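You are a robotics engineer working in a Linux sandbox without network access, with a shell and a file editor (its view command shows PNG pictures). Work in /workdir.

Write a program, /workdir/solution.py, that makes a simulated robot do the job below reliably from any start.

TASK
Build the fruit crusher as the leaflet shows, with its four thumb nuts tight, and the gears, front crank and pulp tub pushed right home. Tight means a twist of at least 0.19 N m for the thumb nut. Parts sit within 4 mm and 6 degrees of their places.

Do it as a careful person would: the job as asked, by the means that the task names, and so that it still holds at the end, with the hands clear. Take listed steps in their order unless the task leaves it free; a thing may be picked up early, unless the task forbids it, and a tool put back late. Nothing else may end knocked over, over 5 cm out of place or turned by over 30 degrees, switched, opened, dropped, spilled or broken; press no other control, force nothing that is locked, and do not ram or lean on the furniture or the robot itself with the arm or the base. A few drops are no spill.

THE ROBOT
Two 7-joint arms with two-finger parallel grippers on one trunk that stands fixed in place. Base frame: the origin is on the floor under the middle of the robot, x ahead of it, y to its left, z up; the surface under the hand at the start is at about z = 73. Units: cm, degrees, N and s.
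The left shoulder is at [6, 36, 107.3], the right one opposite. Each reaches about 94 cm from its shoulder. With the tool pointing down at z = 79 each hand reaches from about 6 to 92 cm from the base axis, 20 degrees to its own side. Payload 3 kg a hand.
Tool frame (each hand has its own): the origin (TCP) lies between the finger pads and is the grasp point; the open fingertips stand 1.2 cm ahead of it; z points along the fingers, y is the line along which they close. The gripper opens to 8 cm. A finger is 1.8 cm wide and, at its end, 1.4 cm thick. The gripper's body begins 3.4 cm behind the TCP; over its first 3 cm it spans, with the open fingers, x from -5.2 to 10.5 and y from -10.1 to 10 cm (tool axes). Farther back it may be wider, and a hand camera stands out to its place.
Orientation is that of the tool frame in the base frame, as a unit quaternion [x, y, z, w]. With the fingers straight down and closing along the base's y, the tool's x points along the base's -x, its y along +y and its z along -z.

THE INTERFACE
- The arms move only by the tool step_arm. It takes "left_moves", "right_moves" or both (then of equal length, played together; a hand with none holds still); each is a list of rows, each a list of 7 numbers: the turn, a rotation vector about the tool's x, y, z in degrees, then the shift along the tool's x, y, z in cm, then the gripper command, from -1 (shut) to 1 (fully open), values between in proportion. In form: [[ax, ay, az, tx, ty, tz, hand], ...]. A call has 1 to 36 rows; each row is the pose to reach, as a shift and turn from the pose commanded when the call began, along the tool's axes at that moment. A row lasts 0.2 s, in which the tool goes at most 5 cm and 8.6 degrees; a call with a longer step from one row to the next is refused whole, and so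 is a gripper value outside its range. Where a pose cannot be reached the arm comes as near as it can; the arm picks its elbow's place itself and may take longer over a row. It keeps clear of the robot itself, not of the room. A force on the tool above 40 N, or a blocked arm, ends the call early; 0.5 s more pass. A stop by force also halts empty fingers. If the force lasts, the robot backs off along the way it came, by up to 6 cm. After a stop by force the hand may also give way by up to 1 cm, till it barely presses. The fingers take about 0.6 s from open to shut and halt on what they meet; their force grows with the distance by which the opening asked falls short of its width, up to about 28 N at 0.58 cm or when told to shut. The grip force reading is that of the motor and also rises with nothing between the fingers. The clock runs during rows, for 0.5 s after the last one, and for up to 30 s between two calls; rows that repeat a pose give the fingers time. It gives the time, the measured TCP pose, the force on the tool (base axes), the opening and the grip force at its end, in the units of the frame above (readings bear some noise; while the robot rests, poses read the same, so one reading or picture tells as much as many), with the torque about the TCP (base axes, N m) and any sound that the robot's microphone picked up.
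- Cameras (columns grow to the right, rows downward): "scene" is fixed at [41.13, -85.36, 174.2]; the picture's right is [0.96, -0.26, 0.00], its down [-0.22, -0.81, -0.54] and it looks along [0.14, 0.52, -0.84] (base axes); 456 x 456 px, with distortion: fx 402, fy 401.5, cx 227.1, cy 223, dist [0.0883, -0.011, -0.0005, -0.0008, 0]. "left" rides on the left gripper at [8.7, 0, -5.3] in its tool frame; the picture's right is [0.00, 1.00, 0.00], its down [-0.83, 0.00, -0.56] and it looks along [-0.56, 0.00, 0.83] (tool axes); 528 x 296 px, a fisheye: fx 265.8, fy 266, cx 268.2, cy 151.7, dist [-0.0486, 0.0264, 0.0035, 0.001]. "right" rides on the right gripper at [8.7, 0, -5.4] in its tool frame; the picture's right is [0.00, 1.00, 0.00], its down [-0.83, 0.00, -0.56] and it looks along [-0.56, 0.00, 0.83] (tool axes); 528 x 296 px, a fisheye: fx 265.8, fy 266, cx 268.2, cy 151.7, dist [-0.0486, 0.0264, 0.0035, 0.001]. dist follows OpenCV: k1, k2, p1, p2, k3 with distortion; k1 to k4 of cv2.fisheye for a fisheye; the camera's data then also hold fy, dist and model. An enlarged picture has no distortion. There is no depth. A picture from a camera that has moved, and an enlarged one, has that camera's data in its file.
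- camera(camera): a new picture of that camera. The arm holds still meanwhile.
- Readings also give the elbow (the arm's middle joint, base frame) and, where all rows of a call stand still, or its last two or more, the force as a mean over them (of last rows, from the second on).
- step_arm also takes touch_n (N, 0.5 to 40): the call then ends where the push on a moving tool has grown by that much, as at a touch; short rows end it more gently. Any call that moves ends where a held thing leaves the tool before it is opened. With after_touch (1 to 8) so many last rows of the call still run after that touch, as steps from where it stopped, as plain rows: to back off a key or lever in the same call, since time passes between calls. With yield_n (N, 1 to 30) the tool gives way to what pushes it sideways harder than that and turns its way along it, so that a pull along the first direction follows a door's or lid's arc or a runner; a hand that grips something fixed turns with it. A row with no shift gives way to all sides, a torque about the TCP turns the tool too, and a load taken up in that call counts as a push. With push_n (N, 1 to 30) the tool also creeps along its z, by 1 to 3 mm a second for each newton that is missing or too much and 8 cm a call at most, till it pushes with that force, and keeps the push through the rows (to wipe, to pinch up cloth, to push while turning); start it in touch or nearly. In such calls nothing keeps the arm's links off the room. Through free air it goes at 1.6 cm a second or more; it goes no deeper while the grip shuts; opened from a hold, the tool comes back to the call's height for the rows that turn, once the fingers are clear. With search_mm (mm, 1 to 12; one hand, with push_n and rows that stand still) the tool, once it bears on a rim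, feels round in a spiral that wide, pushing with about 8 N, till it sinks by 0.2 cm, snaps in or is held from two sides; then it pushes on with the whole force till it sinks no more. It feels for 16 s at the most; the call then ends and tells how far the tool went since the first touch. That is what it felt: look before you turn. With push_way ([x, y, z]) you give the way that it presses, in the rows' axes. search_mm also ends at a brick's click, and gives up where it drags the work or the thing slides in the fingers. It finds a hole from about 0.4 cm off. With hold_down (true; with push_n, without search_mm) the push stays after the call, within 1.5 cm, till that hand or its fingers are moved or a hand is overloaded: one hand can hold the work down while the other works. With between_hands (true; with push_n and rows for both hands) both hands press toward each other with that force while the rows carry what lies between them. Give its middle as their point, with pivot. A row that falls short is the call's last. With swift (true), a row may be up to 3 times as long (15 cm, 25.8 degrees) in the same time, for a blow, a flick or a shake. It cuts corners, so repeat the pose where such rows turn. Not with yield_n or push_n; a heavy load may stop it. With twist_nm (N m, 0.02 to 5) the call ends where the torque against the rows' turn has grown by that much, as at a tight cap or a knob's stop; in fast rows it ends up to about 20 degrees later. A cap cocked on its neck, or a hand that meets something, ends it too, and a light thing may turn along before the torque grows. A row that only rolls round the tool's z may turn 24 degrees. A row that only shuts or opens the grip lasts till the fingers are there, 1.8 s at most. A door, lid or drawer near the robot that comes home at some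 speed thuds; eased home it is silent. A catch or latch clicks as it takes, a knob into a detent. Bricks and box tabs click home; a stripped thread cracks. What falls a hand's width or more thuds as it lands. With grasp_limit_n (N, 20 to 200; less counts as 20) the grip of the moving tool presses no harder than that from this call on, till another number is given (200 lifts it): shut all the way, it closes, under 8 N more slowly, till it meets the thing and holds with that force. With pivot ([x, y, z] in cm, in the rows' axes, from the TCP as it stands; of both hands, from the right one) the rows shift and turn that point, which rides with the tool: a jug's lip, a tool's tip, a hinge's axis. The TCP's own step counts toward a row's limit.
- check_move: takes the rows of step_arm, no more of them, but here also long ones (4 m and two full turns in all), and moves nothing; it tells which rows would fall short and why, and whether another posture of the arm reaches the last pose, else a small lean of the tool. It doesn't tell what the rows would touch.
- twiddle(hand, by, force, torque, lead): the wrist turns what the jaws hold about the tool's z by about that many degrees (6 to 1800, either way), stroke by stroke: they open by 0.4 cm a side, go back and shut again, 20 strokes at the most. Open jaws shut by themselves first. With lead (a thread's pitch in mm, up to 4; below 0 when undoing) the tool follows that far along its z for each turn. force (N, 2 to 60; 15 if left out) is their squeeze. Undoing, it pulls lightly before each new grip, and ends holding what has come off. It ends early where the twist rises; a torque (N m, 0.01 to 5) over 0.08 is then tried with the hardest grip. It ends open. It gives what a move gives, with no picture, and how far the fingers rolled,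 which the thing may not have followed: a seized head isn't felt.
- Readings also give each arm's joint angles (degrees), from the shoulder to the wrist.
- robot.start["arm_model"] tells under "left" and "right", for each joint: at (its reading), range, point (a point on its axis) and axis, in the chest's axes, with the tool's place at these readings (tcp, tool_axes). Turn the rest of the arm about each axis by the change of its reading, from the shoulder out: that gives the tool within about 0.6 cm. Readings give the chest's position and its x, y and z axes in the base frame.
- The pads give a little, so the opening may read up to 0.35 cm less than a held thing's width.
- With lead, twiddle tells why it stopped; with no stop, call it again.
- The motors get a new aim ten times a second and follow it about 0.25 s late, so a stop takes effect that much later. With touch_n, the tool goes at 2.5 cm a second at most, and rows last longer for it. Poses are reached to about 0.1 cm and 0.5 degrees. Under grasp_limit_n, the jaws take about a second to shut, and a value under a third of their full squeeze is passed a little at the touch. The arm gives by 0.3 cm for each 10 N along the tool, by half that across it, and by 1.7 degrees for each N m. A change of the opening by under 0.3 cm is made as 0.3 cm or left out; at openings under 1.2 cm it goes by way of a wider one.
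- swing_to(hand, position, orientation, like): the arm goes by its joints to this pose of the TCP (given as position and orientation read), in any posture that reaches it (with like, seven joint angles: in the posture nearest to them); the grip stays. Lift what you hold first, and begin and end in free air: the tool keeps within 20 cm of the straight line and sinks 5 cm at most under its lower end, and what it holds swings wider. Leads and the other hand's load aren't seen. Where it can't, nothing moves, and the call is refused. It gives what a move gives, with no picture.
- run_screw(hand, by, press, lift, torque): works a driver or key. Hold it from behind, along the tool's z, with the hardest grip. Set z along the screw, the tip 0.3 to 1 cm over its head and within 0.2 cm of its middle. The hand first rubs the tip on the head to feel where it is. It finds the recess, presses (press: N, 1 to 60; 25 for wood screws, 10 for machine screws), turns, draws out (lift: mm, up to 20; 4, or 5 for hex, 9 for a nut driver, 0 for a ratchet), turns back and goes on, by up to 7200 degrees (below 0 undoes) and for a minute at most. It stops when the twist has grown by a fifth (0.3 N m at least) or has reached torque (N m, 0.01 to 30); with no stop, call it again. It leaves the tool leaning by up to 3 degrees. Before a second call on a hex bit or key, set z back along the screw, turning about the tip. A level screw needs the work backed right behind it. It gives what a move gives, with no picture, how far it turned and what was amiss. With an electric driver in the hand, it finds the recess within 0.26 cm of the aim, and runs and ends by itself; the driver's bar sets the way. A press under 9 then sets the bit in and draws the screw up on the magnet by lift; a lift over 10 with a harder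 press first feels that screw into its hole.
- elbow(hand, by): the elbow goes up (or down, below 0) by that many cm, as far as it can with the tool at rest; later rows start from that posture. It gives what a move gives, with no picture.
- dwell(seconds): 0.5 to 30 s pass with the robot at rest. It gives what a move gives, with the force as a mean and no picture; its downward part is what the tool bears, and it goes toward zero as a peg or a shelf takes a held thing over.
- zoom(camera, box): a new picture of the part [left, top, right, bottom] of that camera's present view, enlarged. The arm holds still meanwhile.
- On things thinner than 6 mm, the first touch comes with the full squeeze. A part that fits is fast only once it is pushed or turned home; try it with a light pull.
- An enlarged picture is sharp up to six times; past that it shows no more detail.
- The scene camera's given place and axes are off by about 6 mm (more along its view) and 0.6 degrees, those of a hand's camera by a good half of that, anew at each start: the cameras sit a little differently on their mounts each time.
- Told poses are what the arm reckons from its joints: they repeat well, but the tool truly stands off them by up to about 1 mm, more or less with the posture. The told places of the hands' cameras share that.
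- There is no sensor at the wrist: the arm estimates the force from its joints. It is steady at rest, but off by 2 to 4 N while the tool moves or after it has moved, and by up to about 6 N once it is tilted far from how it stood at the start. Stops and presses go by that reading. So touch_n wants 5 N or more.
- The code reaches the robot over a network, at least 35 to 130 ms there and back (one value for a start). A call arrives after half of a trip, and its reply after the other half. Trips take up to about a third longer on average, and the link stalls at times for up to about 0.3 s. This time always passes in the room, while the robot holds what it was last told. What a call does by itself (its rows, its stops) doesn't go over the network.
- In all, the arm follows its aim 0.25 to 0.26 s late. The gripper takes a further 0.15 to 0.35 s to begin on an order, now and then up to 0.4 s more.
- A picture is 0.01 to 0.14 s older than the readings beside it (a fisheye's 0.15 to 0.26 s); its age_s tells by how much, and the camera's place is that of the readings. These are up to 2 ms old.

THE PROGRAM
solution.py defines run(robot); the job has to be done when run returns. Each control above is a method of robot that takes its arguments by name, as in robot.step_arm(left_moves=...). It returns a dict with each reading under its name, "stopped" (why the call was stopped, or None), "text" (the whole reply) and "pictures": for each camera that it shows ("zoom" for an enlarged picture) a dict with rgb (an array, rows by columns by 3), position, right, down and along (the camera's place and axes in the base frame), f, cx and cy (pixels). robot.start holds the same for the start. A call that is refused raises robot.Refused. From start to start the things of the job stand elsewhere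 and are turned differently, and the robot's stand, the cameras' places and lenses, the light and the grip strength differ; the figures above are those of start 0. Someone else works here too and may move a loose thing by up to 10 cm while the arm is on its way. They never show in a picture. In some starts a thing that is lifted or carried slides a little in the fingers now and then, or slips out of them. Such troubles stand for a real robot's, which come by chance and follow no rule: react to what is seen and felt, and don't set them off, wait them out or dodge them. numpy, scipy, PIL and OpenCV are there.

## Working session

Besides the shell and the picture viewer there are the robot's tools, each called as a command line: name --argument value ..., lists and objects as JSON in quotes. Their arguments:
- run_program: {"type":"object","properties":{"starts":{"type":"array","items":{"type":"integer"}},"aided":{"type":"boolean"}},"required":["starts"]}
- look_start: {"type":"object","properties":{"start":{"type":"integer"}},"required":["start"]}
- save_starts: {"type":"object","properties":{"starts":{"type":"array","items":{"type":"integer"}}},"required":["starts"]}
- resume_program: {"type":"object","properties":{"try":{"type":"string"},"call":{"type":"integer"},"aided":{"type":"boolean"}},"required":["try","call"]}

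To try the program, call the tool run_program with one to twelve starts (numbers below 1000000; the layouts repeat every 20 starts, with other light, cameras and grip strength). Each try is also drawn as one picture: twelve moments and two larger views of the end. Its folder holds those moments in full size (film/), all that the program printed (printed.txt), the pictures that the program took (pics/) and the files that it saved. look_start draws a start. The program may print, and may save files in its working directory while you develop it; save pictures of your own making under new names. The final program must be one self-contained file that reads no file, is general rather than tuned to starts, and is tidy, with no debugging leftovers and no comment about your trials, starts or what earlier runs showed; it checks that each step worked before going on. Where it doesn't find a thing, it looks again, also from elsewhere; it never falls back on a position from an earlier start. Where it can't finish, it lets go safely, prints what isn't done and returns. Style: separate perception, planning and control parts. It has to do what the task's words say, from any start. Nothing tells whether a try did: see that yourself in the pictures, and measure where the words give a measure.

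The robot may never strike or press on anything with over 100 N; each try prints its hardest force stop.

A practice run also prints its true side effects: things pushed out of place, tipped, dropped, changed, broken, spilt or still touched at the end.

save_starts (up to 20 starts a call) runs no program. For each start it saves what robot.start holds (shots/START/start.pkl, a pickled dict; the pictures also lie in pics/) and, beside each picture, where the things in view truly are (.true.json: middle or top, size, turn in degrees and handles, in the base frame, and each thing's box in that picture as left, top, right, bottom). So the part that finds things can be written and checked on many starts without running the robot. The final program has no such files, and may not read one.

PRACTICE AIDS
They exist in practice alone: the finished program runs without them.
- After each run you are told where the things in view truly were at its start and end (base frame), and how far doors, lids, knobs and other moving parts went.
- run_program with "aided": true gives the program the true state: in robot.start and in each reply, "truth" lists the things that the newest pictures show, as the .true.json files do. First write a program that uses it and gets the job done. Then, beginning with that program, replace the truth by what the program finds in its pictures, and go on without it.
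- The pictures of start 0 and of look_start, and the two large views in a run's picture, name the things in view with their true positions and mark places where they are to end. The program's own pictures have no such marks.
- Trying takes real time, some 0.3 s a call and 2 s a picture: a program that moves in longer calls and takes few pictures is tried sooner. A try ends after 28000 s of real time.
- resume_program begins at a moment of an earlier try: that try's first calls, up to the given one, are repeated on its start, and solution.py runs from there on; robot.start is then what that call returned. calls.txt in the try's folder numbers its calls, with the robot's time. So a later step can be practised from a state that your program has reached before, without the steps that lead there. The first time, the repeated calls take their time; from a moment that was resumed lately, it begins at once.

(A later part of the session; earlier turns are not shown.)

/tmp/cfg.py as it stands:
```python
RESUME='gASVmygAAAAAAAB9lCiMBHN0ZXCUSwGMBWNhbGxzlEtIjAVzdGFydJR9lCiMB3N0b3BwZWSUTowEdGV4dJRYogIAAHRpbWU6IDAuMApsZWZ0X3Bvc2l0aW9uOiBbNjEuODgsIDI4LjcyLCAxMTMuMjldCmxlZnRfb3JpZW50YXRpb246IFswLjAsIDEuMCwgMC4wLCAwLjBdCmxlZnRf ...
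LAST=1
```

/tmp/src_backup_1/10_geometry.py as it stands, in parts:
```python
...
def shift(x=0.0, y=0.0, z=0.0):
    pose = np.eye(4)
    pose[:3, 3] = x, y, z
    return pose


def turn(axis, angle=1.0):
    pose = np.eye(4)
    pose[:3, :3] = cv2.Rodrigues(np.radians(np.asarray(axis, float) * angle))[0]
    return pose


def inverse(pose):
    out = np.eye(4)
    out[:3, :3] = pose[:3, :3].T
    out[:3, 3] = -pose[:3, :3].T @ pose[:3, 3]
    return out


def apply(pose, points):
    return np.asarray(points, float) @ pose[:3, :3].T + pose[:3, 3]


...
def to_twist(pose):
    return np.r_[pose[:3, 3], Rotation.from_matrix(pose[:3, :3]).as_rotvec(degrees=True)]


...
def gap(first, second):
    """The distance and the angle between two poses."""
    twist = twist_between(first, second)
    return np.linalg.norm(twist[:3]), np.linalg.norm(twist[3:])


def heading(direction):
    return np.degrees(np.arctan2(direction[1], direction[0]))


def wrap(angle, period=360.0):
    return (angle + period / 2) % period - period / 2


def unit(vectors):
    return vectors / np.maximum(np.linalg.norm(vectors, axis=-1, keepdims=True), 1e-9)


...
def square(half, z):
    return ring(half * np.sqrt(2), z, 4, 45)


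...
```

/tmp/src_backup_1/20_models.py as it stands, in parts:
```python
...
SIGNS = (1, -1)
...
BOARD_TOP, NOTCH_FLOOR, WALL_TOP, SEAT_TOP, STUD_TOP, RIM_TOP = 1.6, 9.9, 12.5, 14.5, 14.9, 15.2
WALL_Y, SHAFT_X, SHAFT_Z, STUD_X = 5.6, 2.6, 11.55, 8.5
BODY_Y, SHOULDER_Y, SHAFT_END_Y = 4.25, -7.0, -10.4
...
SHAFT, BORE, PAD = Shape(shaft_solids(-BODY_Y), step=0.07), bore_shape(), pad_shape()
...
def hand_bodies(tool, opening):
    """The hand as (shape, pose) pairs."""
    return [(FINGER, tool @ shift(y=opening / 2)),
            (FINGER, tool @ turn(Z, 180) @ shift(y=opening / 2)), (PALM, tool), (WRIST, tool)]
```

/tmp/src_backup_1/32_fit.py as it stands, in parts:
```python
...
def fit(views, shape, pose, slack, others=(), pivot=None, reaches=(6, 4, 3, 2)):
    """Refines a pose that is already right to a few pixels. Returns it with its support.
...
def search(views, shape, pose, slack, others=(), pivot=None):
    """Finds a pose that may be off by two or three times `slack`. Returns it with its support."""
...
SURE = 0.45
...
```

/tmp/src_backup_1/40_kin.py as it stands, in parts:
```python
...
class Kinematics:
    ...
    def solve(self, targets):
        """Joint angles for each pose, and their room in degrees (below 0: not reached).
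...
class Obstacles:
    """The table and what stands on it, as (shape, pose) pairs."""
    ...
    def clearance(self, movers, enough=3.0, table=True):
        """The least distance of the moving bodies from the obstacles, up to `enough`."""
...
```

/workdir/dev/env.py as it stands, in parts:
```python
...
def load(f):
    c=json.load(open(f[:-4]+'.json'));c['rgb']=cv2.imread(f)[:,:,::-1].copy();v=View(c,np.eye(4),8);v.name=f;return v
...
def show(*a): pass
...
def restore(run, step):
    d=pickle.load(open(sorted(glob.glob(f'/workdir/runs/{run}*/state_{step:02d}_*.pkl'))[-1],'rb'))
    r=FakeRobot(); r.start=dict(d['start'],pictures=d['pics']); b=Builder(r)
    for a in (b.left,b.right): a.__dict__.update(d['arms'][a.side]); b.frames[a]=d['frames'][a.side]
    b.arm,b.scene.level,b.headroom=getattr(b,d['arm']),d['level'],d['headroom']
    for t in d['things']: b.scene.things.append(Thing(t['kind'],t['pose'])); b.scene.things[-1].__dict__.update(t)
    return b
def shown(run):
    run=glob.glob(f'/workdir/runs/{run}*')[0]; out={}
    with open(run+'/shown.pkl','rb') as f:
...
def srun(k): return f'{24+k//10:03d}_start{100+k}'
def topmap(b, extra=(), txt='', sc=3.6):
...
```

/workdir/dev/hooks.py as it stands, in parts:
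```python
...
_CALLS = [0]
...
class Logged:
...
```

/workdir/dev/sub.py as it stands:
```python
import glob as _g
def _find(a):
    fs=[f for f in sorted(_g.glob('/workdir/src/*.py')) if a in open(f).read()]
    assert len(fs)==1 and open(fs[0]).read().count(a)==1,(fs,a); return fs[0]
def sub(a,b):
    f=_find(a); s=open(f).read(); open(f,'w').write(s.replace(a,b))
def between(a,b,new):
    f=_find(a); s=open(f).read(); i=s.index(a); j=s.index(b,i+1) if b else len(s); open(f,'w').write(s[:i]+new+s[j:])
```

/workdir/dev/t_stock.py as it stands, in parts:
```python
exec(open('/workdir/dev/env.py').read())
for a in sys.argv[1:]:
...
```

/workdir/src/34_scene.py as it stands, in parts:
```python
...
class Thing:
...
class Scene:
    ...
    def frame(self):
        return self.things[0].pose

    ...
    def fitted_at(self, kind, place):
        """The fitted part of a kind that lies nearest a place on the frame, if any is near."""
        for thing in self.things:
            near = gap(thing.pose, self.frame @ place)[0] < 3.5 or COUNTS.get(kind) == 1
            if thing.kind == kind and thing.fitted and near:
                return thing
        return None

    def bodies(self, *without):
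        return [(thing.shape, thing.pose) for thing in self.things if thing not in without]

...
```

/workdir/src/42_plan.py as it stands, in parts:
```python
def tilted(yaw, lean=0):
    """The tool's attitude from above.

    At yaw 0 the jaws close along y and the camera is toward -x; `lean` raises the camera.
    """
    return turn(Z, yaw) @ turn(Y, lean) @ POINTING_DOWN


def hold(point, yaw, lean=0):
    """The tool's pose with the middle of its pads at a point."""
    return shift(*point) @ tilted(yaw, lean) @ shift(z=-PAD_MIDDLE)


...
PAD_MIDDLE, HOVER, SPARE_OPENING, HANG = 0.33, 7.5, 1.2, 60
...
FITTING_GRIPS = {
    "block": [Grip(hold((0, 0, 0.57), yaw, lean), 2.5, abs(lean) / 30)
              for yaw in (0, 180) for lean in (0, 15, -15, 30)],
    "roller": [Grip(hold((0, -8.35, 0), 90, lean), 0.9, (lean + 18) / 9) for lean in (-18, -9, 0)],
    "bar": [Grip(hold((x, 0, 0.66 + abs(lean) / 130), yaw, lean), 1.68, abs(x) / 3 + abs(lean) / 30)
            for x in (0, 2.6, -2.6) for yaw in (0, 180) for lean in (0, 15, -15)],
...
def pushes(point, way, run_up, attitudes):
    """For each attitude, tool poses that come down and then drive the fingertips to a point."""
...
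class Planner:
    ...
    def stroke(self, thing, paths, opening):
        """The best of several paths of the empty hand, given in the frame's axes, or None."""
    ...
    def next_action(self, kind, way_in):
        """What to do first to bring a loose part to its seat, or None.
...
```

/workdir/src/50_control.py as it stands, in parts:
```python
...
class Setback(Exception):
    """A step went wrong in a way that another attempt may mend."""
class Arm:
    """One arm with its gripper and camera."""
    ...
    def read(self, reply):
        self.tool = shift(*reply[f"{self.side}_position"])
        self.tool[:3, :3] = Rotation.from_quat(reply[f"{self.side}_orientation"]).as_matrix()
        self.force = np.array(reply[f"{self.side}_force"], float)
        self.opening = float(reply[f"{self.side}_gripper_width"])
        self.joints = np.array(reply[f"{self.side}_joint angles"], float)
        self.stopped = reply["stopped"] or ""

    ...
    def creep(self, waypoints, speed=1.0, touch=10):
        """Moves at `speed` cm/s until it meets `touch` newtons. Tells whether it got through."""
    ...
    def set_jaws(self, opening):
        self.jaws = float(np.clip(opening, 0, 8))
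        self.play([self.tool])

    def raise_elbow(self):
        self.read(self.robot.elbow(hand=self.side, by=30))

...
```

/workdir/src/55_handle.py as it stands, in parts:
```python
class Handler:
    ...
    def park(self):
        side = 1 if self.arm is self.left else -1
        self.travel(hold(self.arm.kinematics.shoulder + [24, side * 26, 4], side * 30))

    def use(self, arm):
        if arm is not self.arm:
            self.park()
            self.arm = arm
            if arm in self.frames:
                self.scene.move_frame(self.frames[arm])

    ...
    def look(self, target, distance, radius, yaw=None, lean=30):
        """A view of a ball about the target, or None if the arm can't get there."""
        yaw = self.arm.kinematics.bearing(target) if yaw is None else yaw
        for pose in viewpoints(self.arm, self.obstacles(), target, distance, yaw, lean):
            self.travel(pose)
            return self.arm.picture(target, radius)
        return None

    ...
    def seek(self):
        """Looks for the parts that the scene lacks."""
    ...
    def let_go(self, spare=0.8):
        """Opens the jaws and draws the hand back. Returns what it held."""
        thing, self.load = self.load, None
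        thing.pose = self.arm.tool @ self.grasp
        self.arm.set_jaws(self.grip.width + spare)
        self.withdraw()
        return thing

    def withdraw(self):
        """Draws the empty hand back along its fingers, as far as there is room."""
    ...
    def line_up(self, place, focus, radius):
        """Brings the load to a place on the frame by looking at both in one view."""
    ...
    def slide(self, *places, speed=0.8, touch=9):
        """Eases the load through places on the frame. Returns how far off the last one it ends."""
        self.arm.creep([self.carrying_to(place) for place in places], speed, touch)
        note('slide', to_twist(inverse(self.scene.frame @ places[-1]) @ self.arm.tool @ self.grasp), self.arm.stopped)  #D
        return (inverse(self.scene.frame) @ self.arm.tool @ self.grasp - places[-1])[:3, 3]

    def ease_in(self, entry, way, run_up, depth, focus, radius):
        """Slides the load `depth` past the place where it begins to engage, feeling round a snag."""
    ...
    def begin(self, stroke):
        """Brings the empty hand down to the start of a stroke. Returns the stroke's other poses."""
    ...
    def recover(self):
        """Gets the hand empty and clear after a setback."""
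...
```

```bash
cd /workdir && cat > src/60_job.py <<'EOF'


# ======================================================================================
# The job
# ======================================================================================

ATTEMPTS = 6
NUT_TORQUE, NUT_PITCH_MM, PRESS_FORCE = 0.36, 1.5, 30
MESH = -15  # The gears mesh where the rolls of the two shafts add up to this.
AT_SHAFT_END = [tilted(90, -25), tilted(90, -35), tilted(270, 25), tilted(270, 35)]


def on_shaft(end, y=0.0, roll=0.0):
    return shift(end * SHAFT_X, y, SHAFT_Z) @ turn(Y, roll)


class Builder(Handler):
    """The leaflet's steps. Places are given in the frame's axes.

    Each step checks its own result, and can be begun again after a setback.
    """

    def fetch(self, kind, way_in):
        """Takes up a part so that it can go its way in; one that lies badly is shifted first."""
        for _ in range(4):
            self.seek()
            goal = [self.scene.frame @ place for place in way_in]
            action = self.planner.next_action(kind, goal)
            if action is None:
                raise Setback(f"no {kind} can be brought to its place")
            note('action', type(action).__name__, action.arm.side, kind, action.thing.middle, action.cost, 'direct' if getattr(action, 'goal', None) is goal else 'DETOUR')  #D
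            if isinstance(action, Stroke):
                self.push_aside(action)
                continue
            self.pick(action)
            if action.goal is goal:
                return
            self.set_down(action.goal)
        raise Setback(f"the {kind} can't be taken up the right way")

    def push_aside(self, stroke):
        self.shove(stroke)
        start, end = (self.scene.frame @ pose for pose in stroke.path[1:])
        push = (end - start)[:3, 3]
        stroke.thing.pose = shift(*push - unit(push)) @ stroke.thing.pose

    def leave_on_frame(self, place, spare=0.8):
        """Lets the load go, expecting it to settle at a place."""
        self.load.fitted = True
        thing = self.let_go(spare)
        thing.pose = self.scene.frame @ place
        return thing

    def confirm(self, thing, seat, slack, axis=Z):
        """Checks by eye that a part sits in its seat. One that doesn't counts as loose again."""
        place = self.inspect(thing, slack)
        slant = np.degrees(np.linalg.norm(place[:3, :3] @ axis - axis))
        if gap(place, seat)[0] > 0.28 or slant > 3:
            thing.fitted = False
            raise Setback(f"the {thing.kind} doesn't sit right")

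    def press_home(self, thing, home, face, way, attitudes, opening, slack):
        """Pushes a part with the fingertips on its `face` until it stops, and checks where that is."""
        rest = home - (inverse(self.scene.frame) @ thing.pose)[:3, 3]
        paths = pushes(home + face, way, max(rest @ way, 0) + 0.7, attitudes)
        stopped = self.shove(self.planner.stroke(thing, paths, opening), PRESS_FORCE)
        thing.pose = shift(*self.scene.frame[:3, :3] @ rest) @ thing.pose
        if (home - self.inspect(thing, slack)[:3, 3]) @ way > 0.2 or not stopped:
            raise Setback(f"the {thing.kind} is not right home")

    # ---- Blocks, rollers and bars ----

    def fit_block(self, end, side):
        seat = shift(end * SHAFT_X, side * WALL_Y, NOTCH_FLOOR + 1.3)
        block = self.scene.fitted_at("block", seat)
        if block is None:
            self.fetch("block", [shift(z=4.5) @ seat, seat])
            self.ease_in(shift(z=2.6) @ seat, -Z, 0.8, 2.7, seat[:3, 3] + 2 * Z, 5)
            block = self.leave_on_frame(seat)
        self.confirm(block, seat, [0.1, 0.1, 0.1, 1, 1, 1])

    def fit_roller(self, end):
        """The roller only just fits between the blocks. So its far end is rested on the far
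        block, and its near end is swung down, dipped in and drawn to the near block."""
        def resting(tilt):
            return (shift(end * SHAFT_X, BODY_Y + 0.55, WALL_TOP + 0.05) @ turn(X, -tilt)
                    @ shift(0, -BODY_Y, 2.28))

        seat = on_shaft(end, 0, MESH / 2)
        roller = self.scene.fitted_at("roller", seat)
        if roller is None:
            self.fetch("roller", [shift(z=4) @ resting(HANG), resting(HANG / 2), resting(-5), seat])
            self.line_up(shift(z=2.5) @ resting(HANG), seat[:3, 3] + [0, -1, 2], 13)
            self.slide(shift(z=1) @ resting(HANG - 10), resting(HANG - 15), speed=1.5)
            self.slide(*[resting(tilt) for tilt in np.linspace(HANG - 15, -5, 7)[1:]], speed=2, touch=15)
            drawn = shift(y=-0.8) @ resting(-5)
            y = drawn[1, 3] + self.slide(drawn, speed=0.5, touch=12)[1]
            if self.slide(shift(0, y + 0.45, -0.05) @ seat, touch=15)[2] > 1.2:
                raise Setback("the roller won't go in")
            roller = self.leave_on_frame(seat)
        self.confirm(roller, seat, [0.1, 0.15, 0.2, 1.5, 4, 0.5], Y)

    def fit_bar(self, side):
        """The rollers leave the fingers no room, so the bar slides the last bit by itself."""
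        seat = shift(0, side * WALL_Y, WALL_TOP + 0.5)
        bar = self.scene.fitted_at("bar", seat)
        if bar is None:
            self.fetch("bar", [shift(z=4.5) @ seat, shift(z=1.4) @ seat])
            entry = shift(z=STUD_TOP - WALL_TOP) @ seat
            depth = 1.9 - 0.3 * abs(self.grip.pose[0, 3])
            self.ease_in(entry, -Z, 0.8, depth, apply(entry @ self.grip.pose, [4.5, 0, 1]), 9)
            bar = self.leave_on_frame(seat)
        self.confirm(bar, seat, [0.1, 0.1, 0.2, 0.5, 1.5, 0.5])

    # ---- Nuts ----

    def start_nut(self, entry):
        """Sets a nut on its stud. The jaws stay shut on it."""
        self.fetch("nut", [shift(z=2.4) @ entry, entry])
        self.line_up(shift(z=0.9) @ entry, entry[:3, 3] - Z, 5)
        slip = to_twist(self.grasp @ self.grip.pose)
        if abs(slip[0]) > 0.25 or abs(slip[2]) > 0.5 or abs(slip[4]) > 4:
            raise Setback("the nut sits askew in the fingers")
        self.slide(shift(z=0.3) @ entry)
        self.slide(shift(z=-1.4) @ entry, speed=0.4, touch=6)
        nut, self.load = self.load, None
        nut.fitted, nut.pose = True, self.arm.tool @ self.grasp
        return nut

    def fit_nut(self, end, side):
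        seat = shift(end * STUD_X, side * WALL_Y, WALL_TOP + 2.6)
        nut = self.scene.fitted_at("nut", seat)
        if nut is None:
            nut = self.start_nut(shift(*seat[:2, 3], STUD_TOP + 1.6))
        else:
            place = shift(*seat[:2, 3], (inverse(self.scene.frame) @ nut.pose)[2, 3])
            grips = sorted(FITTING_GRIPS["nut"], key=lambda grip: grip.cost)
            paths = [[shift(z=5) @ place @ grip.pose, place @ grip.pose] for grip in grips]
            self.begin(self.planner.stroke(nut, paths, 3.8))
        tight = self.arm.screw(NUT_TORQUE, NUT_PITCH_MM)
        nut.pose = self.scene.frame @ seat
        self.withdraw()
        if gap(self.inspect(nut, [0.05, 0.05, 0.4, 0.5, 0.5, 0.1]), seat)[0] > 0.3 or not tight:
            raise Setback("the nut is not tight on its bar")

    # ---- Gears and crank ----

    def shaft_roll(self, end):
        """Measures how far the square of a shaft is turned about y."""
        self.use(self.right)
        view = self.look(apply(self.scene.frame, [end * SHAFT_X, -9.5, SHAFT_Z]), 19, 4, 60, -5)
        if view:
            place = self.scene.frame @ on_shaft(end, 0, MESH / 2)
            others = self.scene.bodies(self.scene.fitted_at("roller", on_shaft(end)))
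            pose, rating = search([view], SHAFT, place, [0.1, 0.1, 0.1, 0.1, 20, 0.1], others, place)
            note('shaft', to_twist(inverse(place) @ pose) + [0, 0, 0, 0, MESH / 2, 0], rating)  #D
            show(view, [(SHAFT, pose)], others, f'shaft {rating:.2f}')  #D
            if rating > SURE:
                return wrap(to_twist(inverse(place) @ pose)[4], 90) + MESH / 2
        raise Setback("the shaft's square can't be made out")

    def turn_shaft(self, end, wanted, tolerance):
        """Brings a shaft near a roll by pinching its square. Returns the roll that it has."""
        for _ in range(3):
            roll = self.shaft_roll(end)
            if abs(roll - wanted) < tolerance:
                return roll
            paths = [[shift(z=5) @ tool, tool] for yaw, lean in ((90, -18), (270, 18))
                     for tool in [on_shaft(end, -9.9, wanted) @ hold((0, 0, 0), yaw, lean)]]
            self.begin(self.planner.stroke(self.scene.fitted_at("roller", on_shaft(end)), paths, 2))
            self.arm.set_jaws(0)
            self.arm.set_jaws(2)
            self.withdraw()
            tolerance += 2
        raise Setback("the shaft won't stay as it is turned")

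    def read_bore(self, gear):
        """Finds how a gear's square hole is turned, which its twelve teeth don't tell."""
        self.use(self.right)
        axis = heading(gear.pose[:3, 1])
        bearing = self.arm.kinematics.bearing(gear.middle)
        for yaw in sorted((axis, axis + 180), key=lambda yaw: abs(wrap(yaw - bearing))):
            if view := self.look(gear.middle, 22, 4.5, yaw, -5):
                self.locate(gear, view)
                others = self.scene.bodies(gear)
                poses = [gear.pose @ turn(Y, roll) for roll in (0, 30, 60)]
                ratings = [fit([view], BORE, pose, [0.04] * 3 + [0.1, 1, 0.1], others, pose)[1]
                           for pose in poses]
                note('bore', np.array(ratings))  #D
                show(view, [(BORE, poses[np.argmax(ratings)])], others, 'bore')  #D
                if max(ratings) > np.median(ratings) + 0.15:
                    gear.pose, gear.bore_known = poses[np.argmax(ratings)], True
                    return
        raise Setback("the gear's hole can't be made out")

    def fit_gear(self, end):
        home, slack = on_shaft(end, SHOULDER_Y - 0.695), [0.05, 0.3, 0.05, 0.5, 4, 0.5]
        gear = self.scene.fitted_at("gear", home)
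        if gear is None:
            self.seek()
            for loose in self.scene.loose("gear"):
                if not loose.bore_known:
                    self.read_bore(loose)
            mate = self.scene.fitted_at("gear", on_shaft(-end, SHOULDER_Y))
            roll = self.turn_shaft(end, MESH - self.shaft_roll(-end) if mate else MESH / 2, 5)
            entry = on_shaft(end, SHAFT_END_Y - 0.695, roll)
            self.fetch("gear", [shift(y=-0.9) @ entry, shift(y=1.75) @ entry])
            self.ease_in(entry, Y, 0.9, 1.75, [end * SHAFT_X, -9, SHAFT_Z], 6)
            gear = self.leave_on_frame(shift(y=1.75) @ entry, 0.5)
            self.inspect(gear, slack)
        self.press_home(gear, home[:3, 3], -0.695 * Y, Y, AT_SHAFT_END, 1.8, slack)

    def fit_crank(self):
        home, slack = on_shaft(-1, SHOULDER_Y - 1.39), [0.05, 0.3, 0.05, 0.5, 30, 0.5]
        crank = self.scene.fitted_at("crank", home)
        if crank is None:
            entry = on_shaft(-1, SHAFT_END_Y, self.turn_shaft(-1, MESH / 2, 9))
            self.fetch("crank", [shift(y=-1.1) @ entry, shift(y=1.7) @ entry])
            self.ease_in(entry, Y, 1.1, 1.3, [-SHAFT_X + 2, -11, SHAFT_Z], 8)
            self.slide(shift(y=2) @ entry, touch=12)
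            crank = self.leave_on_frame(on_shaft(-1, SHAFT_END_Y + 1.5, 80))
            self.inspect(crank, slack)
        self.press_home(crank, home[:3, 3], -2.9 * Y, Y, AT_SHAFT_END, 0, slack)

    def hang_crank(self):
        """Leads the crank's handle between the jaws until it hangs straight down."""
        crank = self.scene.fitted_at("crank", on_shaft(-1))
        for _ in range(4):
            if crank is None:
                break
            roll = to_twist(inverse(self.scene.frame) @ crank.pose)[4]
            if abs(roll - 90) < 3:
                return
            handles = [apply(on_shaft(-1, SHOULDER_Y - 1.39, angle), [7, -6.2, 0])
                       for angle in np.linspace(roll, 90, 4)]
            paths = [[hold(point, yaw, lean) for point in (handles[0] + 4 * Z, *handles)]
                     for yaw, lean in ((90, -20), (270, 35), (270, 45))]
            self.arm.creep(self.begin(self.planner.stroke(crank, paths, 3.4))[1:], 1.5)
            self.arm.set_jaws(2.2)
            self.arm.set_jaws(3.4)
            crank.pose = crank.pose @ turn(Y, 90 - roll)
            self.withdraw()
            self.inspect(crank, [0.05, 0.1, 0.05, 0.5, 6, 0.5])
        raise Setback("the crank doesn't hang straight down")

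    # ---- Hopper and tub ----

    def fit_hopper(self):
        seat = shift(z=SEAT_TOP)
        hopper = self.scene.fitted_at("hopper", seat)
        if hopper is None:
            self.fetch("hopper", [shift(z=3.5) @ seat, seat])
            self.ease_in(shift(z=RIM_TOP), -Z, 1.3, 0.85, [0, 0, SEAT_TOP + 3], 14)
            hopper = self.leave_on_frame(seat)
        self.confirm(hopper, seat, [0.15, 0.15, 0.2, 1.5, 1.5, 1])

    def fit_tub(self):
        home = shift(0.2, 0, BOARD_TOP)
        tub = self.scene.fitted_at("tub", home)
        if tub is None:
            entry, rest = shift(-16.2, 0, BOARD_TOP + 0.45), shift(-8.4, 0, BOARD_TOP)
            self.fetch("tub", [shift(-1.1, 0, 8) @ entry, shift(-1.1) @ entry, rest])
            self.ease_in(entry, X, 1.1, 7.8, [-13, 0, 5], 12)
            self.slide(rest)
            tub = self.leave_on_frame(rest)
        attitudes = [tilted(0, -30), tilted(20, -33), tilted(-20, -33)]
        self.press_home(tub, home[:3, 3], np.array([-9.8, 0, 3.6]), X, attitudes, 0,
                        [0.3, 0.2, 0.05, 0.2, 0.2, 1.5])

    # ---- The whole ----

    def steps(self):
        ends, sides = {1: "rear", -1: "front"}, {1: "left", -1: "right"}
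        corners = {(end, side): f"{ends[end]} {sides[side]}" for side in SIGNS for end in SIGNS}
        return ([("finding the parts", self.survey)]
                + [(f"{name} bearing block", self.fit_block, *at) for at, name in corners.items()]
                + [(f"{name} roller", self.fit_roller, end) for end, name in ends.items()]
                + [(f"{name} keeper bar", self.fit_bar, side) for side, name in sides.items()]
                + [(f"{name} thumb nut", self.fit_nut, *at) for at, name in corners.items()]
                + [(f"{name} gear", self.fit_gear, end) for end, name in ends.items()]
                + [("crank", self.fit_crank), ("crank straight down", self.hang_crank),
                   ("hopper", self.fit_hopper), ("pulp tub", self.fit_tub)])

    def attempt(self, name, step, *where):
        """Does a step, anew after each setback. Tells whether it is done."""
        for retry in range(ATTEMPTS):
            try:
                if retry:
                    self.recover()
                step(*where)
                return True
            except (Setback, self.robot.Refused) as trouble:
                print(f"{name}: {trouble}")
                note('SETBACK', name, trouble)  #D
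        return False

    def stand_clear(self):
        if self.load:
            self.recover()
        self.park()


def run(robot):
    builder = Builder(robot)
    left_over = list(itertools.dropwhile(lambda step: builder.attempt(*step), builder.steps()))
    builder.attempt("standing clear", builder.stand_clear)
    if left_over:
        print("Not done:", ", ".join(step[0] for step in left_over))
    else:
        print("The fruit crusher is built.")
EOF
python3 - <<'EOF'
exec(open('/workdir/dev/sub.py').read())
sub('''    def raise_elbow(self):''','''    def screw(self, torque, pitch):
        """Runs down the nut between the jaws. Tells whether it met the torque twice in a row."""
        met = 0
        for _ in range(6):
            self.read(self.robot.twiddle(hand=self.side, by=1260, force=15, torque=torque, lead=pitch))
            self.jaws = self.opening
            met = met + 1 if "torque" in self.stopped else 0
            if met == 2 or (self.stopped and not met):
                break
        return met == 2

    def raise_elbow(self):''')
EOF
cat > dev/x_run.py <<'EOF'

def save_state(b, k):
    d = dict(step=k, calls=_CALLS[0], start={a: v for a, v in b.robot.start.items() if a not in ('pictures', 'truth')},
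             pics={s: {a: (v if a != 'rgb' else v[:4, :4]) for a, v in b.robot.start['pictures'][s].items()} for s in ('left', 'right')},
             arms={a.side: {x: v for x, v in a.__dict__.items() if x not in ('robot', 'kinematics')} for a in (b.left, b.right)},
             frames={a.side: f for a, f in b.frames.items()}, arm=b.arm.side, level=b.scene.level, headroom=b.headroom, footprints=b.scene.footprints,
             things=[{x: v for x, v in t.__dict__.items() if x != 'shape'} for t in b.scene.things])
    _pickle.dump(d, open(f'state_{k:02d}_{_CALLS[0]}.pkl', 'wb'))
def run(robot):
    import base64
    robot = Logged(robot); first = 0
    if RESUME:
        d = _pickle.loads(base64.b64decode(RESUME)); robot.start = dict(d['start'], pictures=d['pics'])
    b = Builder(robot)
    if RESUME:
        first, _CALLS[0] = d['step'], d['calls']
        for a in (b.left, b.right): a.__dict__.update(d['arms'][a.side]); b.frames[a] = d['frames'][a.side]
        b.arm, b.scene.level, b.headroom = getattr(b, d['arm']), d['level'], d['headroom'] or 6.5
        for t in d['things']: b.scene.things.append(Thing(t['kind'], t['pose'])); b.scene.things[-1].__dict__.update(t)
        b.scene.footprints = d.get('footprints', np.vstack([apply(t.pose, t.shape.corners)[:, :2] for t in b.scene.things]))
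    for k, step in enumerate(b.steps()):
        if first <= k <= LAST + 1:
            save_state(b, k)
            if k > LAST: break
            note('=====', k, step[0])
            if not b.attempt(*step):
                print('GAVE UP at', k, step[0]); break
    else: print('BUILT')
    b.attempt('clear', b.stand_clear)
EOF
python3 - <<'EOF'
s=open('/workdir/dev/env.py').read()
s=s.replace("""b.scene.things[-1].__dict__.update(t)
    return b""","""b.scene.things[-1].__dict__.update(t)
    b.headroom=b.headroom or 6.5
    b.scene.footprints = d.get('footprints', np.vstack([apply(t.pose, t.shape.corners)[:, :2] for t in b.scene.things]))
    return b""")
open('/workdir/dev/env.py','w').write(s)
EOF
cat > dev/fake.py <<'EOF'
# offline kinematic dry run: fake.py K... (layouts)
exec(open('/workdir/dev/env.py').read())
OUT=[]
def note(*a):
    if a[0]=='action': OUT.append(f"{a[2][0].upper()}{a[5]:.1f}"+('' if a[6]=='direct' else '~' if a[1]=='Move' else '>'))
B=[None]
def play(arm,poses,**o):
    b=B[0]; J,room=arm.kinematics.solve(poses)
    if room.min()<0: OUT.append(f'[unreach {int((room<0).sum())}/{len(poses)}{"END" if room[-1]<0 else ""}]')
    jump=np.abs(np.diff(np.vstack([arm.joints,J])[np.r_[True,room>0]],axis=0))
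    if len(jump) and jump.max()>60: OUT.append(f'[jump j{jump.max(0).argmax()+1} {jump.max():.0f}]')
    if 'touch_n' not in o and len(poses)>2:
        ob=Obstacles(b.scene.level,b.scene.bodies(b.load))
        c=[ob.clearance(hand_bodies(p,max(arm.jaws,arm.opening)),1) for p in poses]
        if min(c[1:])<0: OUT.append(f'[hit {min(c):.1f}@{int(np.argmin(c))}/{len(c)}]')
    arm.tool,arm.joints,arm.stopped=poses[-1],J[-1],''
    arm.opening=max(arm.jaws,b.grip.width if b.load else getattr(b,'_w',0))
Arm.play=play
Arm.picture=lambda *a:1
Arm.raise_elbow=lambda a:None
def screw(a,*x): a.jaws=a.opening=3.85; return True
Arm.screw=screw
class Dry(Builder):
    def locate(s,*a): pass
    def measure_load(s,*a): pass
    def measure_frame(s,*a): pass
    def inspect(s,t,*a): return inverse(s.scene.frame)@t.pose
    def pick(s,m):
        s.use(m.arm); s._w=m.grip.width; Builder.pick(s,m); s._w=0
    def set_down(s,goal):
        s.extra.append((s.load.shape,goal[-1],(255,0,255))); Builder.set_down(s,goal)
    def shove(s,st,force=0):
        OUT.append('s'+(f'{st.arm.side[0].upper()}{st.cost:.1f}' if st else '?')); 
        if st: s.scene.things.remove(st.thing)
        try: Builder.shove(s,st,0)
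        finally:
            if st: s.scene.things.append(st.thing)
        return True
    def shaft_roll(s,end):
        s.use(s.right)
        if not s.look(apply(s.scene.frame,[end*SHAFT_X,-9.5,SHAFT_Z]),19,4,60,-5): OUT.append('[no shaft view]')
        return -7.5
    def read_bore(s,g):
        s.use(s.right); g.bore_known=True
        if abs(g.pose[1,1])>0.3 and g.pose[1,1]<0: g.pose=g.pose@turn(Y,30)
if __name__=='__main__':
  ims=[]
  for k in map(int,sys.argv[1:]):
    b=restore(srun(k),1); b.__class__=Dry; B[0]=b; b.extra=[]; t0=time.time(); line=[]
    for n,(name,f,*a) in list(enumerate(b.steps()))[1:]:
        OUT.clear()
        try: f(*a)
        except Setback as e:
            OUT.append(f'FAIL({e})'); b.load=None
        line.append(name.split()[-1][:3]+':'+','.join(OUT))
    print(k,f'{time.time()-t0:.0f}s',' '.join(line),flush=True)
    cv2.imwrite(f'/tmp/dry_{k:02d}.png',topmap(restore(srun(k),1),b.extra,str(k)))
EOF
(python3 dev/fake.py 0 1 2 3 4 5 6 7 8 9 > /tmp/a.txt 2>&1 & python3 dev/fake.py 10 11 12 13 14 15 16 17 18 19 > /tmp/b.txt 2>&1; wait); cat /tmp/a.txt /tmp/b.txt
```

```text
0 17s blo:R-1.9 blo:R-1.3 blo:R3.8 blo:R3.2~,R2.9 rol:R9.1 rol:R9.2 bar:L-0.2 bar:L3.1~,R3.3 nut:R-2.0 nut:R-1.9 nut:R-0.5 nut:R0.3 gea:R9.5,sR1.3 gea:R10.2,sR1.7 cra:R6.6,sR0.6 dow: hop:L-2.7 tub:L1.0,sL1.6
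1 12s blo:R-0.7 blo:R0.5 blo:R1.6 blo:R2.3 rol:R7.9 rol:R8.1 bar:R4.3 bar:R6.6 nut:R-2.8 nut:L-2.4 nut:R-1.4 nut:R0.3 gea:R9.1,sR1.3 gea:R9.8,sR1.7 cra:R7.1,sR0.6 dow: hop:L-2.7 tub:R0.4,sL1.6,[unreach 12/36END],[jump j5 94],[unreach 2/2END]
2 19s blo:R-2.3 blo:R-1.3 blo:R-0.3 blo:FAIL(no block can be brought to its place) rol:R6.4 rol:R8.1 bar:L1.9 bar:L4.3~,R-1.0 nut:R-3.1 nut:R-2.5 nut:R-0.3 nut:R2.6 gea:R8.5,sR1.3 gea:R9.0,sR1.7 cra:L7.3,sR0.6,[unreach 16/36END],[unreach 2/2END] dow: hop:L-4.1,[unreach 8/20] tub:L-0.5,s?,FAIL(the hand can't get at the part)
3 16s blo:L-1.5 blo:R-0.3 blo:L2.0 blo:L5.1~,R-0.1 rol:R7.0 rol:R7.0 bar:R1.9 bar:R3.6 nut:L-3.3 nut:R-2.2 nut:R-2.8 nut:R-1.8 gea:R7.5,sR1.3 gea:R8.2,sR1.7 cra:R5.7,sR0.6 dow: hop:L-3.7 tub:R-0.5,sL1.6,[unreach 8/36],[jump j5 83],[unreach 2/2END]
4 17s blo:R-0.2 blo:R0.6 blo:R0.7 blo:R2.8~,R0.1 rol:R8.2 rol:R8.4 bar:R4.9 bar:R3.0~,R3.5 nut:R-2.4 nut:R-2.0 nut:R-1.1 nut:R0.1 gea:R8.7,sR1.3 gea:R9.4,sR1.7 cra:R6.5,sR0.6 dow: hop:L-3.6 tub:R0.4,sL1.6,[unreach 13/36END],[jump j5 94],[unreach 2/2END]
5 19s blo:R-1.4 blo:R0.5 blo:L3.7 blo:L4.2~,[jump j5 95],[jump j5 103],R0.3 rol:R8.4 rol:R8.6 bar:R2.8 bar:L3.8~,R4.7 nut:R-2.2 nut:R-1.7 nut:R-1.5 nut:R0.1 gea:R8.5,sR1.3 gea:R9.2,sR1.7 cra:R7.2,sR0.6 dow: hop:L-3.6 tub:L1.8,sL1.6
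6 11s blo:L-2.9 blo:R-0.3 blo:R0.7 blo:R4.8 rol:R7.7 rol:R7.8 bar:R3.2 bar:R3.8 nut:R-2.4 nut:L-2.2 nut:R-0.9 nut:R0.9 gea:R8.8,sR1.3 gea:R9.5,sR1.7 cra:R5.5,sR0.6 dow: hop:L-2.6 tub:L0.4,sL1.6
7 16s blo:R-2.9 blo:R-2.2 blo:R0.4 blo:L3.6~,R0.7 rol:R7.5 rol:R7.7 bar:L2.2 bar:R7.7 nut:L-4.2 nut:R-2.5 nut:R-2.3 nut:R-1.3 gea:R7.9,sR1.3 gea:R8.4,sR1.7 cra:L6.1,sR0.6,[unreach 16/36END],[unreach 2/2END] dow: hop:L-3.1,[unreach 13/16],[jump j7 75] tub:L-0.4,sL1.6
8 15s blo:L-3.2 blo:R-1.4 blo:R0.9 blo:R1.9 rol:R7.2 rol:R7.3 bar:R2.2 bar:L4.9~,R1.5 nut:R-3.8 nut:R-3.3 nut:R-3.0 nut:R-1.2 gea:R7.6,sR1.3 gea:R8.3,sR1.7 cra:R4.5,sR0.6 dow: hop:L-3.7 tub:L-0.4,sL1.6,[jump j1 61]
9 12s blo:L-4.2 blo:R-2.3 blo:R-1.0 blo:R2.8 rol:R6.4 rol:R6.7 bar:R0.6 bar:FAIL(no bar can be brought to its place) nut:L-4.1 nut:R-1.7 nut:R-1.5 nut:R-1.2 gea:R7.9,sR1.3 gea:R8.5,sR1.7 cra:L6.2,sR0.6,[unreach 16/36END],[unreach 2/2END],FAIL(the crank is not right home) dow: hop:L-4.2,[unreach 7/12] tub:R-1.2,sL1.6,[unreach 1/11],[jump j1 61],[unreach 16/36END],[jump j5 104],[unreach 2/2END]
10 15s blo:L-4.3 blo:L-2.4 blo:L-0.4,[unreach 9/19] blo:R0.5 rol:R6.3 rol:R6.4 bar:R3.4 bar:R5.3~,R1.7 nut:R-4.1 nut:R-3.3 nut:R-2.5 nut:L-1.6 gea:R7.8,sR1.3 gea:R8.1,sR1.7 cra:R5.3,sR0.6 dow: hop:L-3.9 tub:R-1.3,sL1.6,[unreach 1/11],[jump j1 61],[unreach 16/36END],[jump j5 104],[unreach 2/2END]
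11 25s blo:L-3.5 blo:R0.2 blo:L4.1~,R-2.0 blo:R4.6~,R-0.3 rol:R6.2 rol:R6.3 bar:L2.1 bar:R3.1~,R3.5 nut:R-3.8 nut:R-2.3 nut:R-1.5 nut:R-0.2 gea:R7.6,sR1.3 gea:R8.2,sR1.7 cra:R5.3,sR0.6 dow: hop:L-3.4 tub:R-0.8,sL1.6,[unreach 4/36],[jump j1 71]
12 36s blo:R-1.8 blo:L1.5 blo:L4.0~,L1.3 blo:R3.5~,R1.4 rol:R6.7 rol:R6.9 bar:R3.4 bar:R4.5~,R-0.1 nut:R-3.1 nut:R-2.2 nut:R-1.1 nut:R-1.1 gea:R5.1~,[unreach 1/11],[jump j3 67],[unreach 3/7],[jump j3 68],[unreach 1/15],R2.2,sR1.3 gea:R8.9,sR1.7 cra:L5.4,sR0.6,[unreach 15/36END],[unreach 2/2END] dow: hop:L-4.1,[unreach 5/12] tub:R2.1~,L-1.0,s?,FAIL(the hand can't get at the part)
13 14s blo:R-0.7 blo:R1.6 blo:R6.7 blo:R3.6~,R0.2 rol:R9.2 rol:R9.2 bar:R6.0 bar:R7.3 nut:R-1.8 nut:R-0.6 nut:R0.2 nut:R0.6 gea:R9.3,sR1.3 gea:R10.0,sR1.7 cra:R7.4,sR0.6 dow: hop:R-1.7 tub:L1.4,sL1.6
14 21s blo:R-2.2 blo:R-0.1 blo:R0.8 blo:R5.0~,L-1.3 rol:R7.0 rol:R7.1 bar:R3.7 bar:R3.6~,R-0.4 nut:L-4.0 nut:R-1.7 nut:L-0.6 nut:R-1.5 gea:R8.2,sR1.3 gea:R8.9,sR1.7 cra:L6.5,sR0.6,[unreach 16/36END],[unreach 2/2END] dow: hop:L-3.4,[unreach 9/14] tub:L-0.5,sL1.6
15 18s blo:L-1.9 blo:R-1.7 blo:R-0.2 blo:L3.9 rol:R8.6 rol:R8.8 bar:R3.3 bar:R4.7~,R3.6 nut:R-2.3 nut:R-0.8 nut:R0.1 nut:R0.2 gea:R9.0,sR1.3 gea:R9.7,sR1.7 cra:R6.7,sR0.6 dow: hop:L-2.0 tub:R2.1~,L0.9,sL1.6
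16 26s blo:L-3.1 blo:R-0.1 blo:L0.8 blo:L3.5 rol:R6.0 rol:R6.1 bar:R0.8 bar:L3.6~,R1.7 nut:R-3.7 nut:R-2.5 nut:R-1.6 nut:L2.8~,R-1.5 gea:R7.5,sR1.3 gea:R8.0,sR1.7 cra:R4.6,sR0.6 dow: hop:L-4.3 tub:R-1.4,sL1.6,[unreach 6/36],[jump j5 77]
17 18s blo:R0.3 blo:L-1.0,[unreach 1/11] blo:L2.7~,R-0.6 blo:R4.3~,R4.8 rol:FAIL(no roller can be brought to its place) rol:R8.0 bar:R3.4 bar:FAIL(no bar can be brought to its place) nut:R1.3 nut:L-2.3 nut:R-1.4 nut:R-0.6 gea:R8.6,sR0.0 gea:R9.3,sR1.7 cra:R6.1,sR0.6 dow: hop:L-0.8 tub:R0.5,sL1.4,[unreach 1/2END]
18 17s blo:R-1.7 blo:R-1.0 blo:L4.6 blo:R3.4~,R-1.3 rol:R8.5 rol:R8.9 bar:L3.7 bar:L1.8>,sL1.8,L4.4 nut:R-1.2 nut:R-0.8 nut:R-0.1 nut:L1.4 gea:R10.3,sR1.3 gea:R10.1,sR1.7 cra:R3.2~,R2.3,sR0.6 dow: hop:R-1.7 tub:L1.3,sL1.6
19 11s blo:R-1.0 blo:R1.1 blo:R2.1 blo:R4.3 rol:R9.4 rol:R9.6 bar:R4.1 bar:R6.6 nut:R-1.3 nut:R-1.2 nut:R-0.1 nut:R1.1 gea:R9.3,sR1.3 gea:R10.0,sR1.7 cra:R6.8,sR0.6 dow: hop:L0.6 tub:L2.7,sL1.6
```

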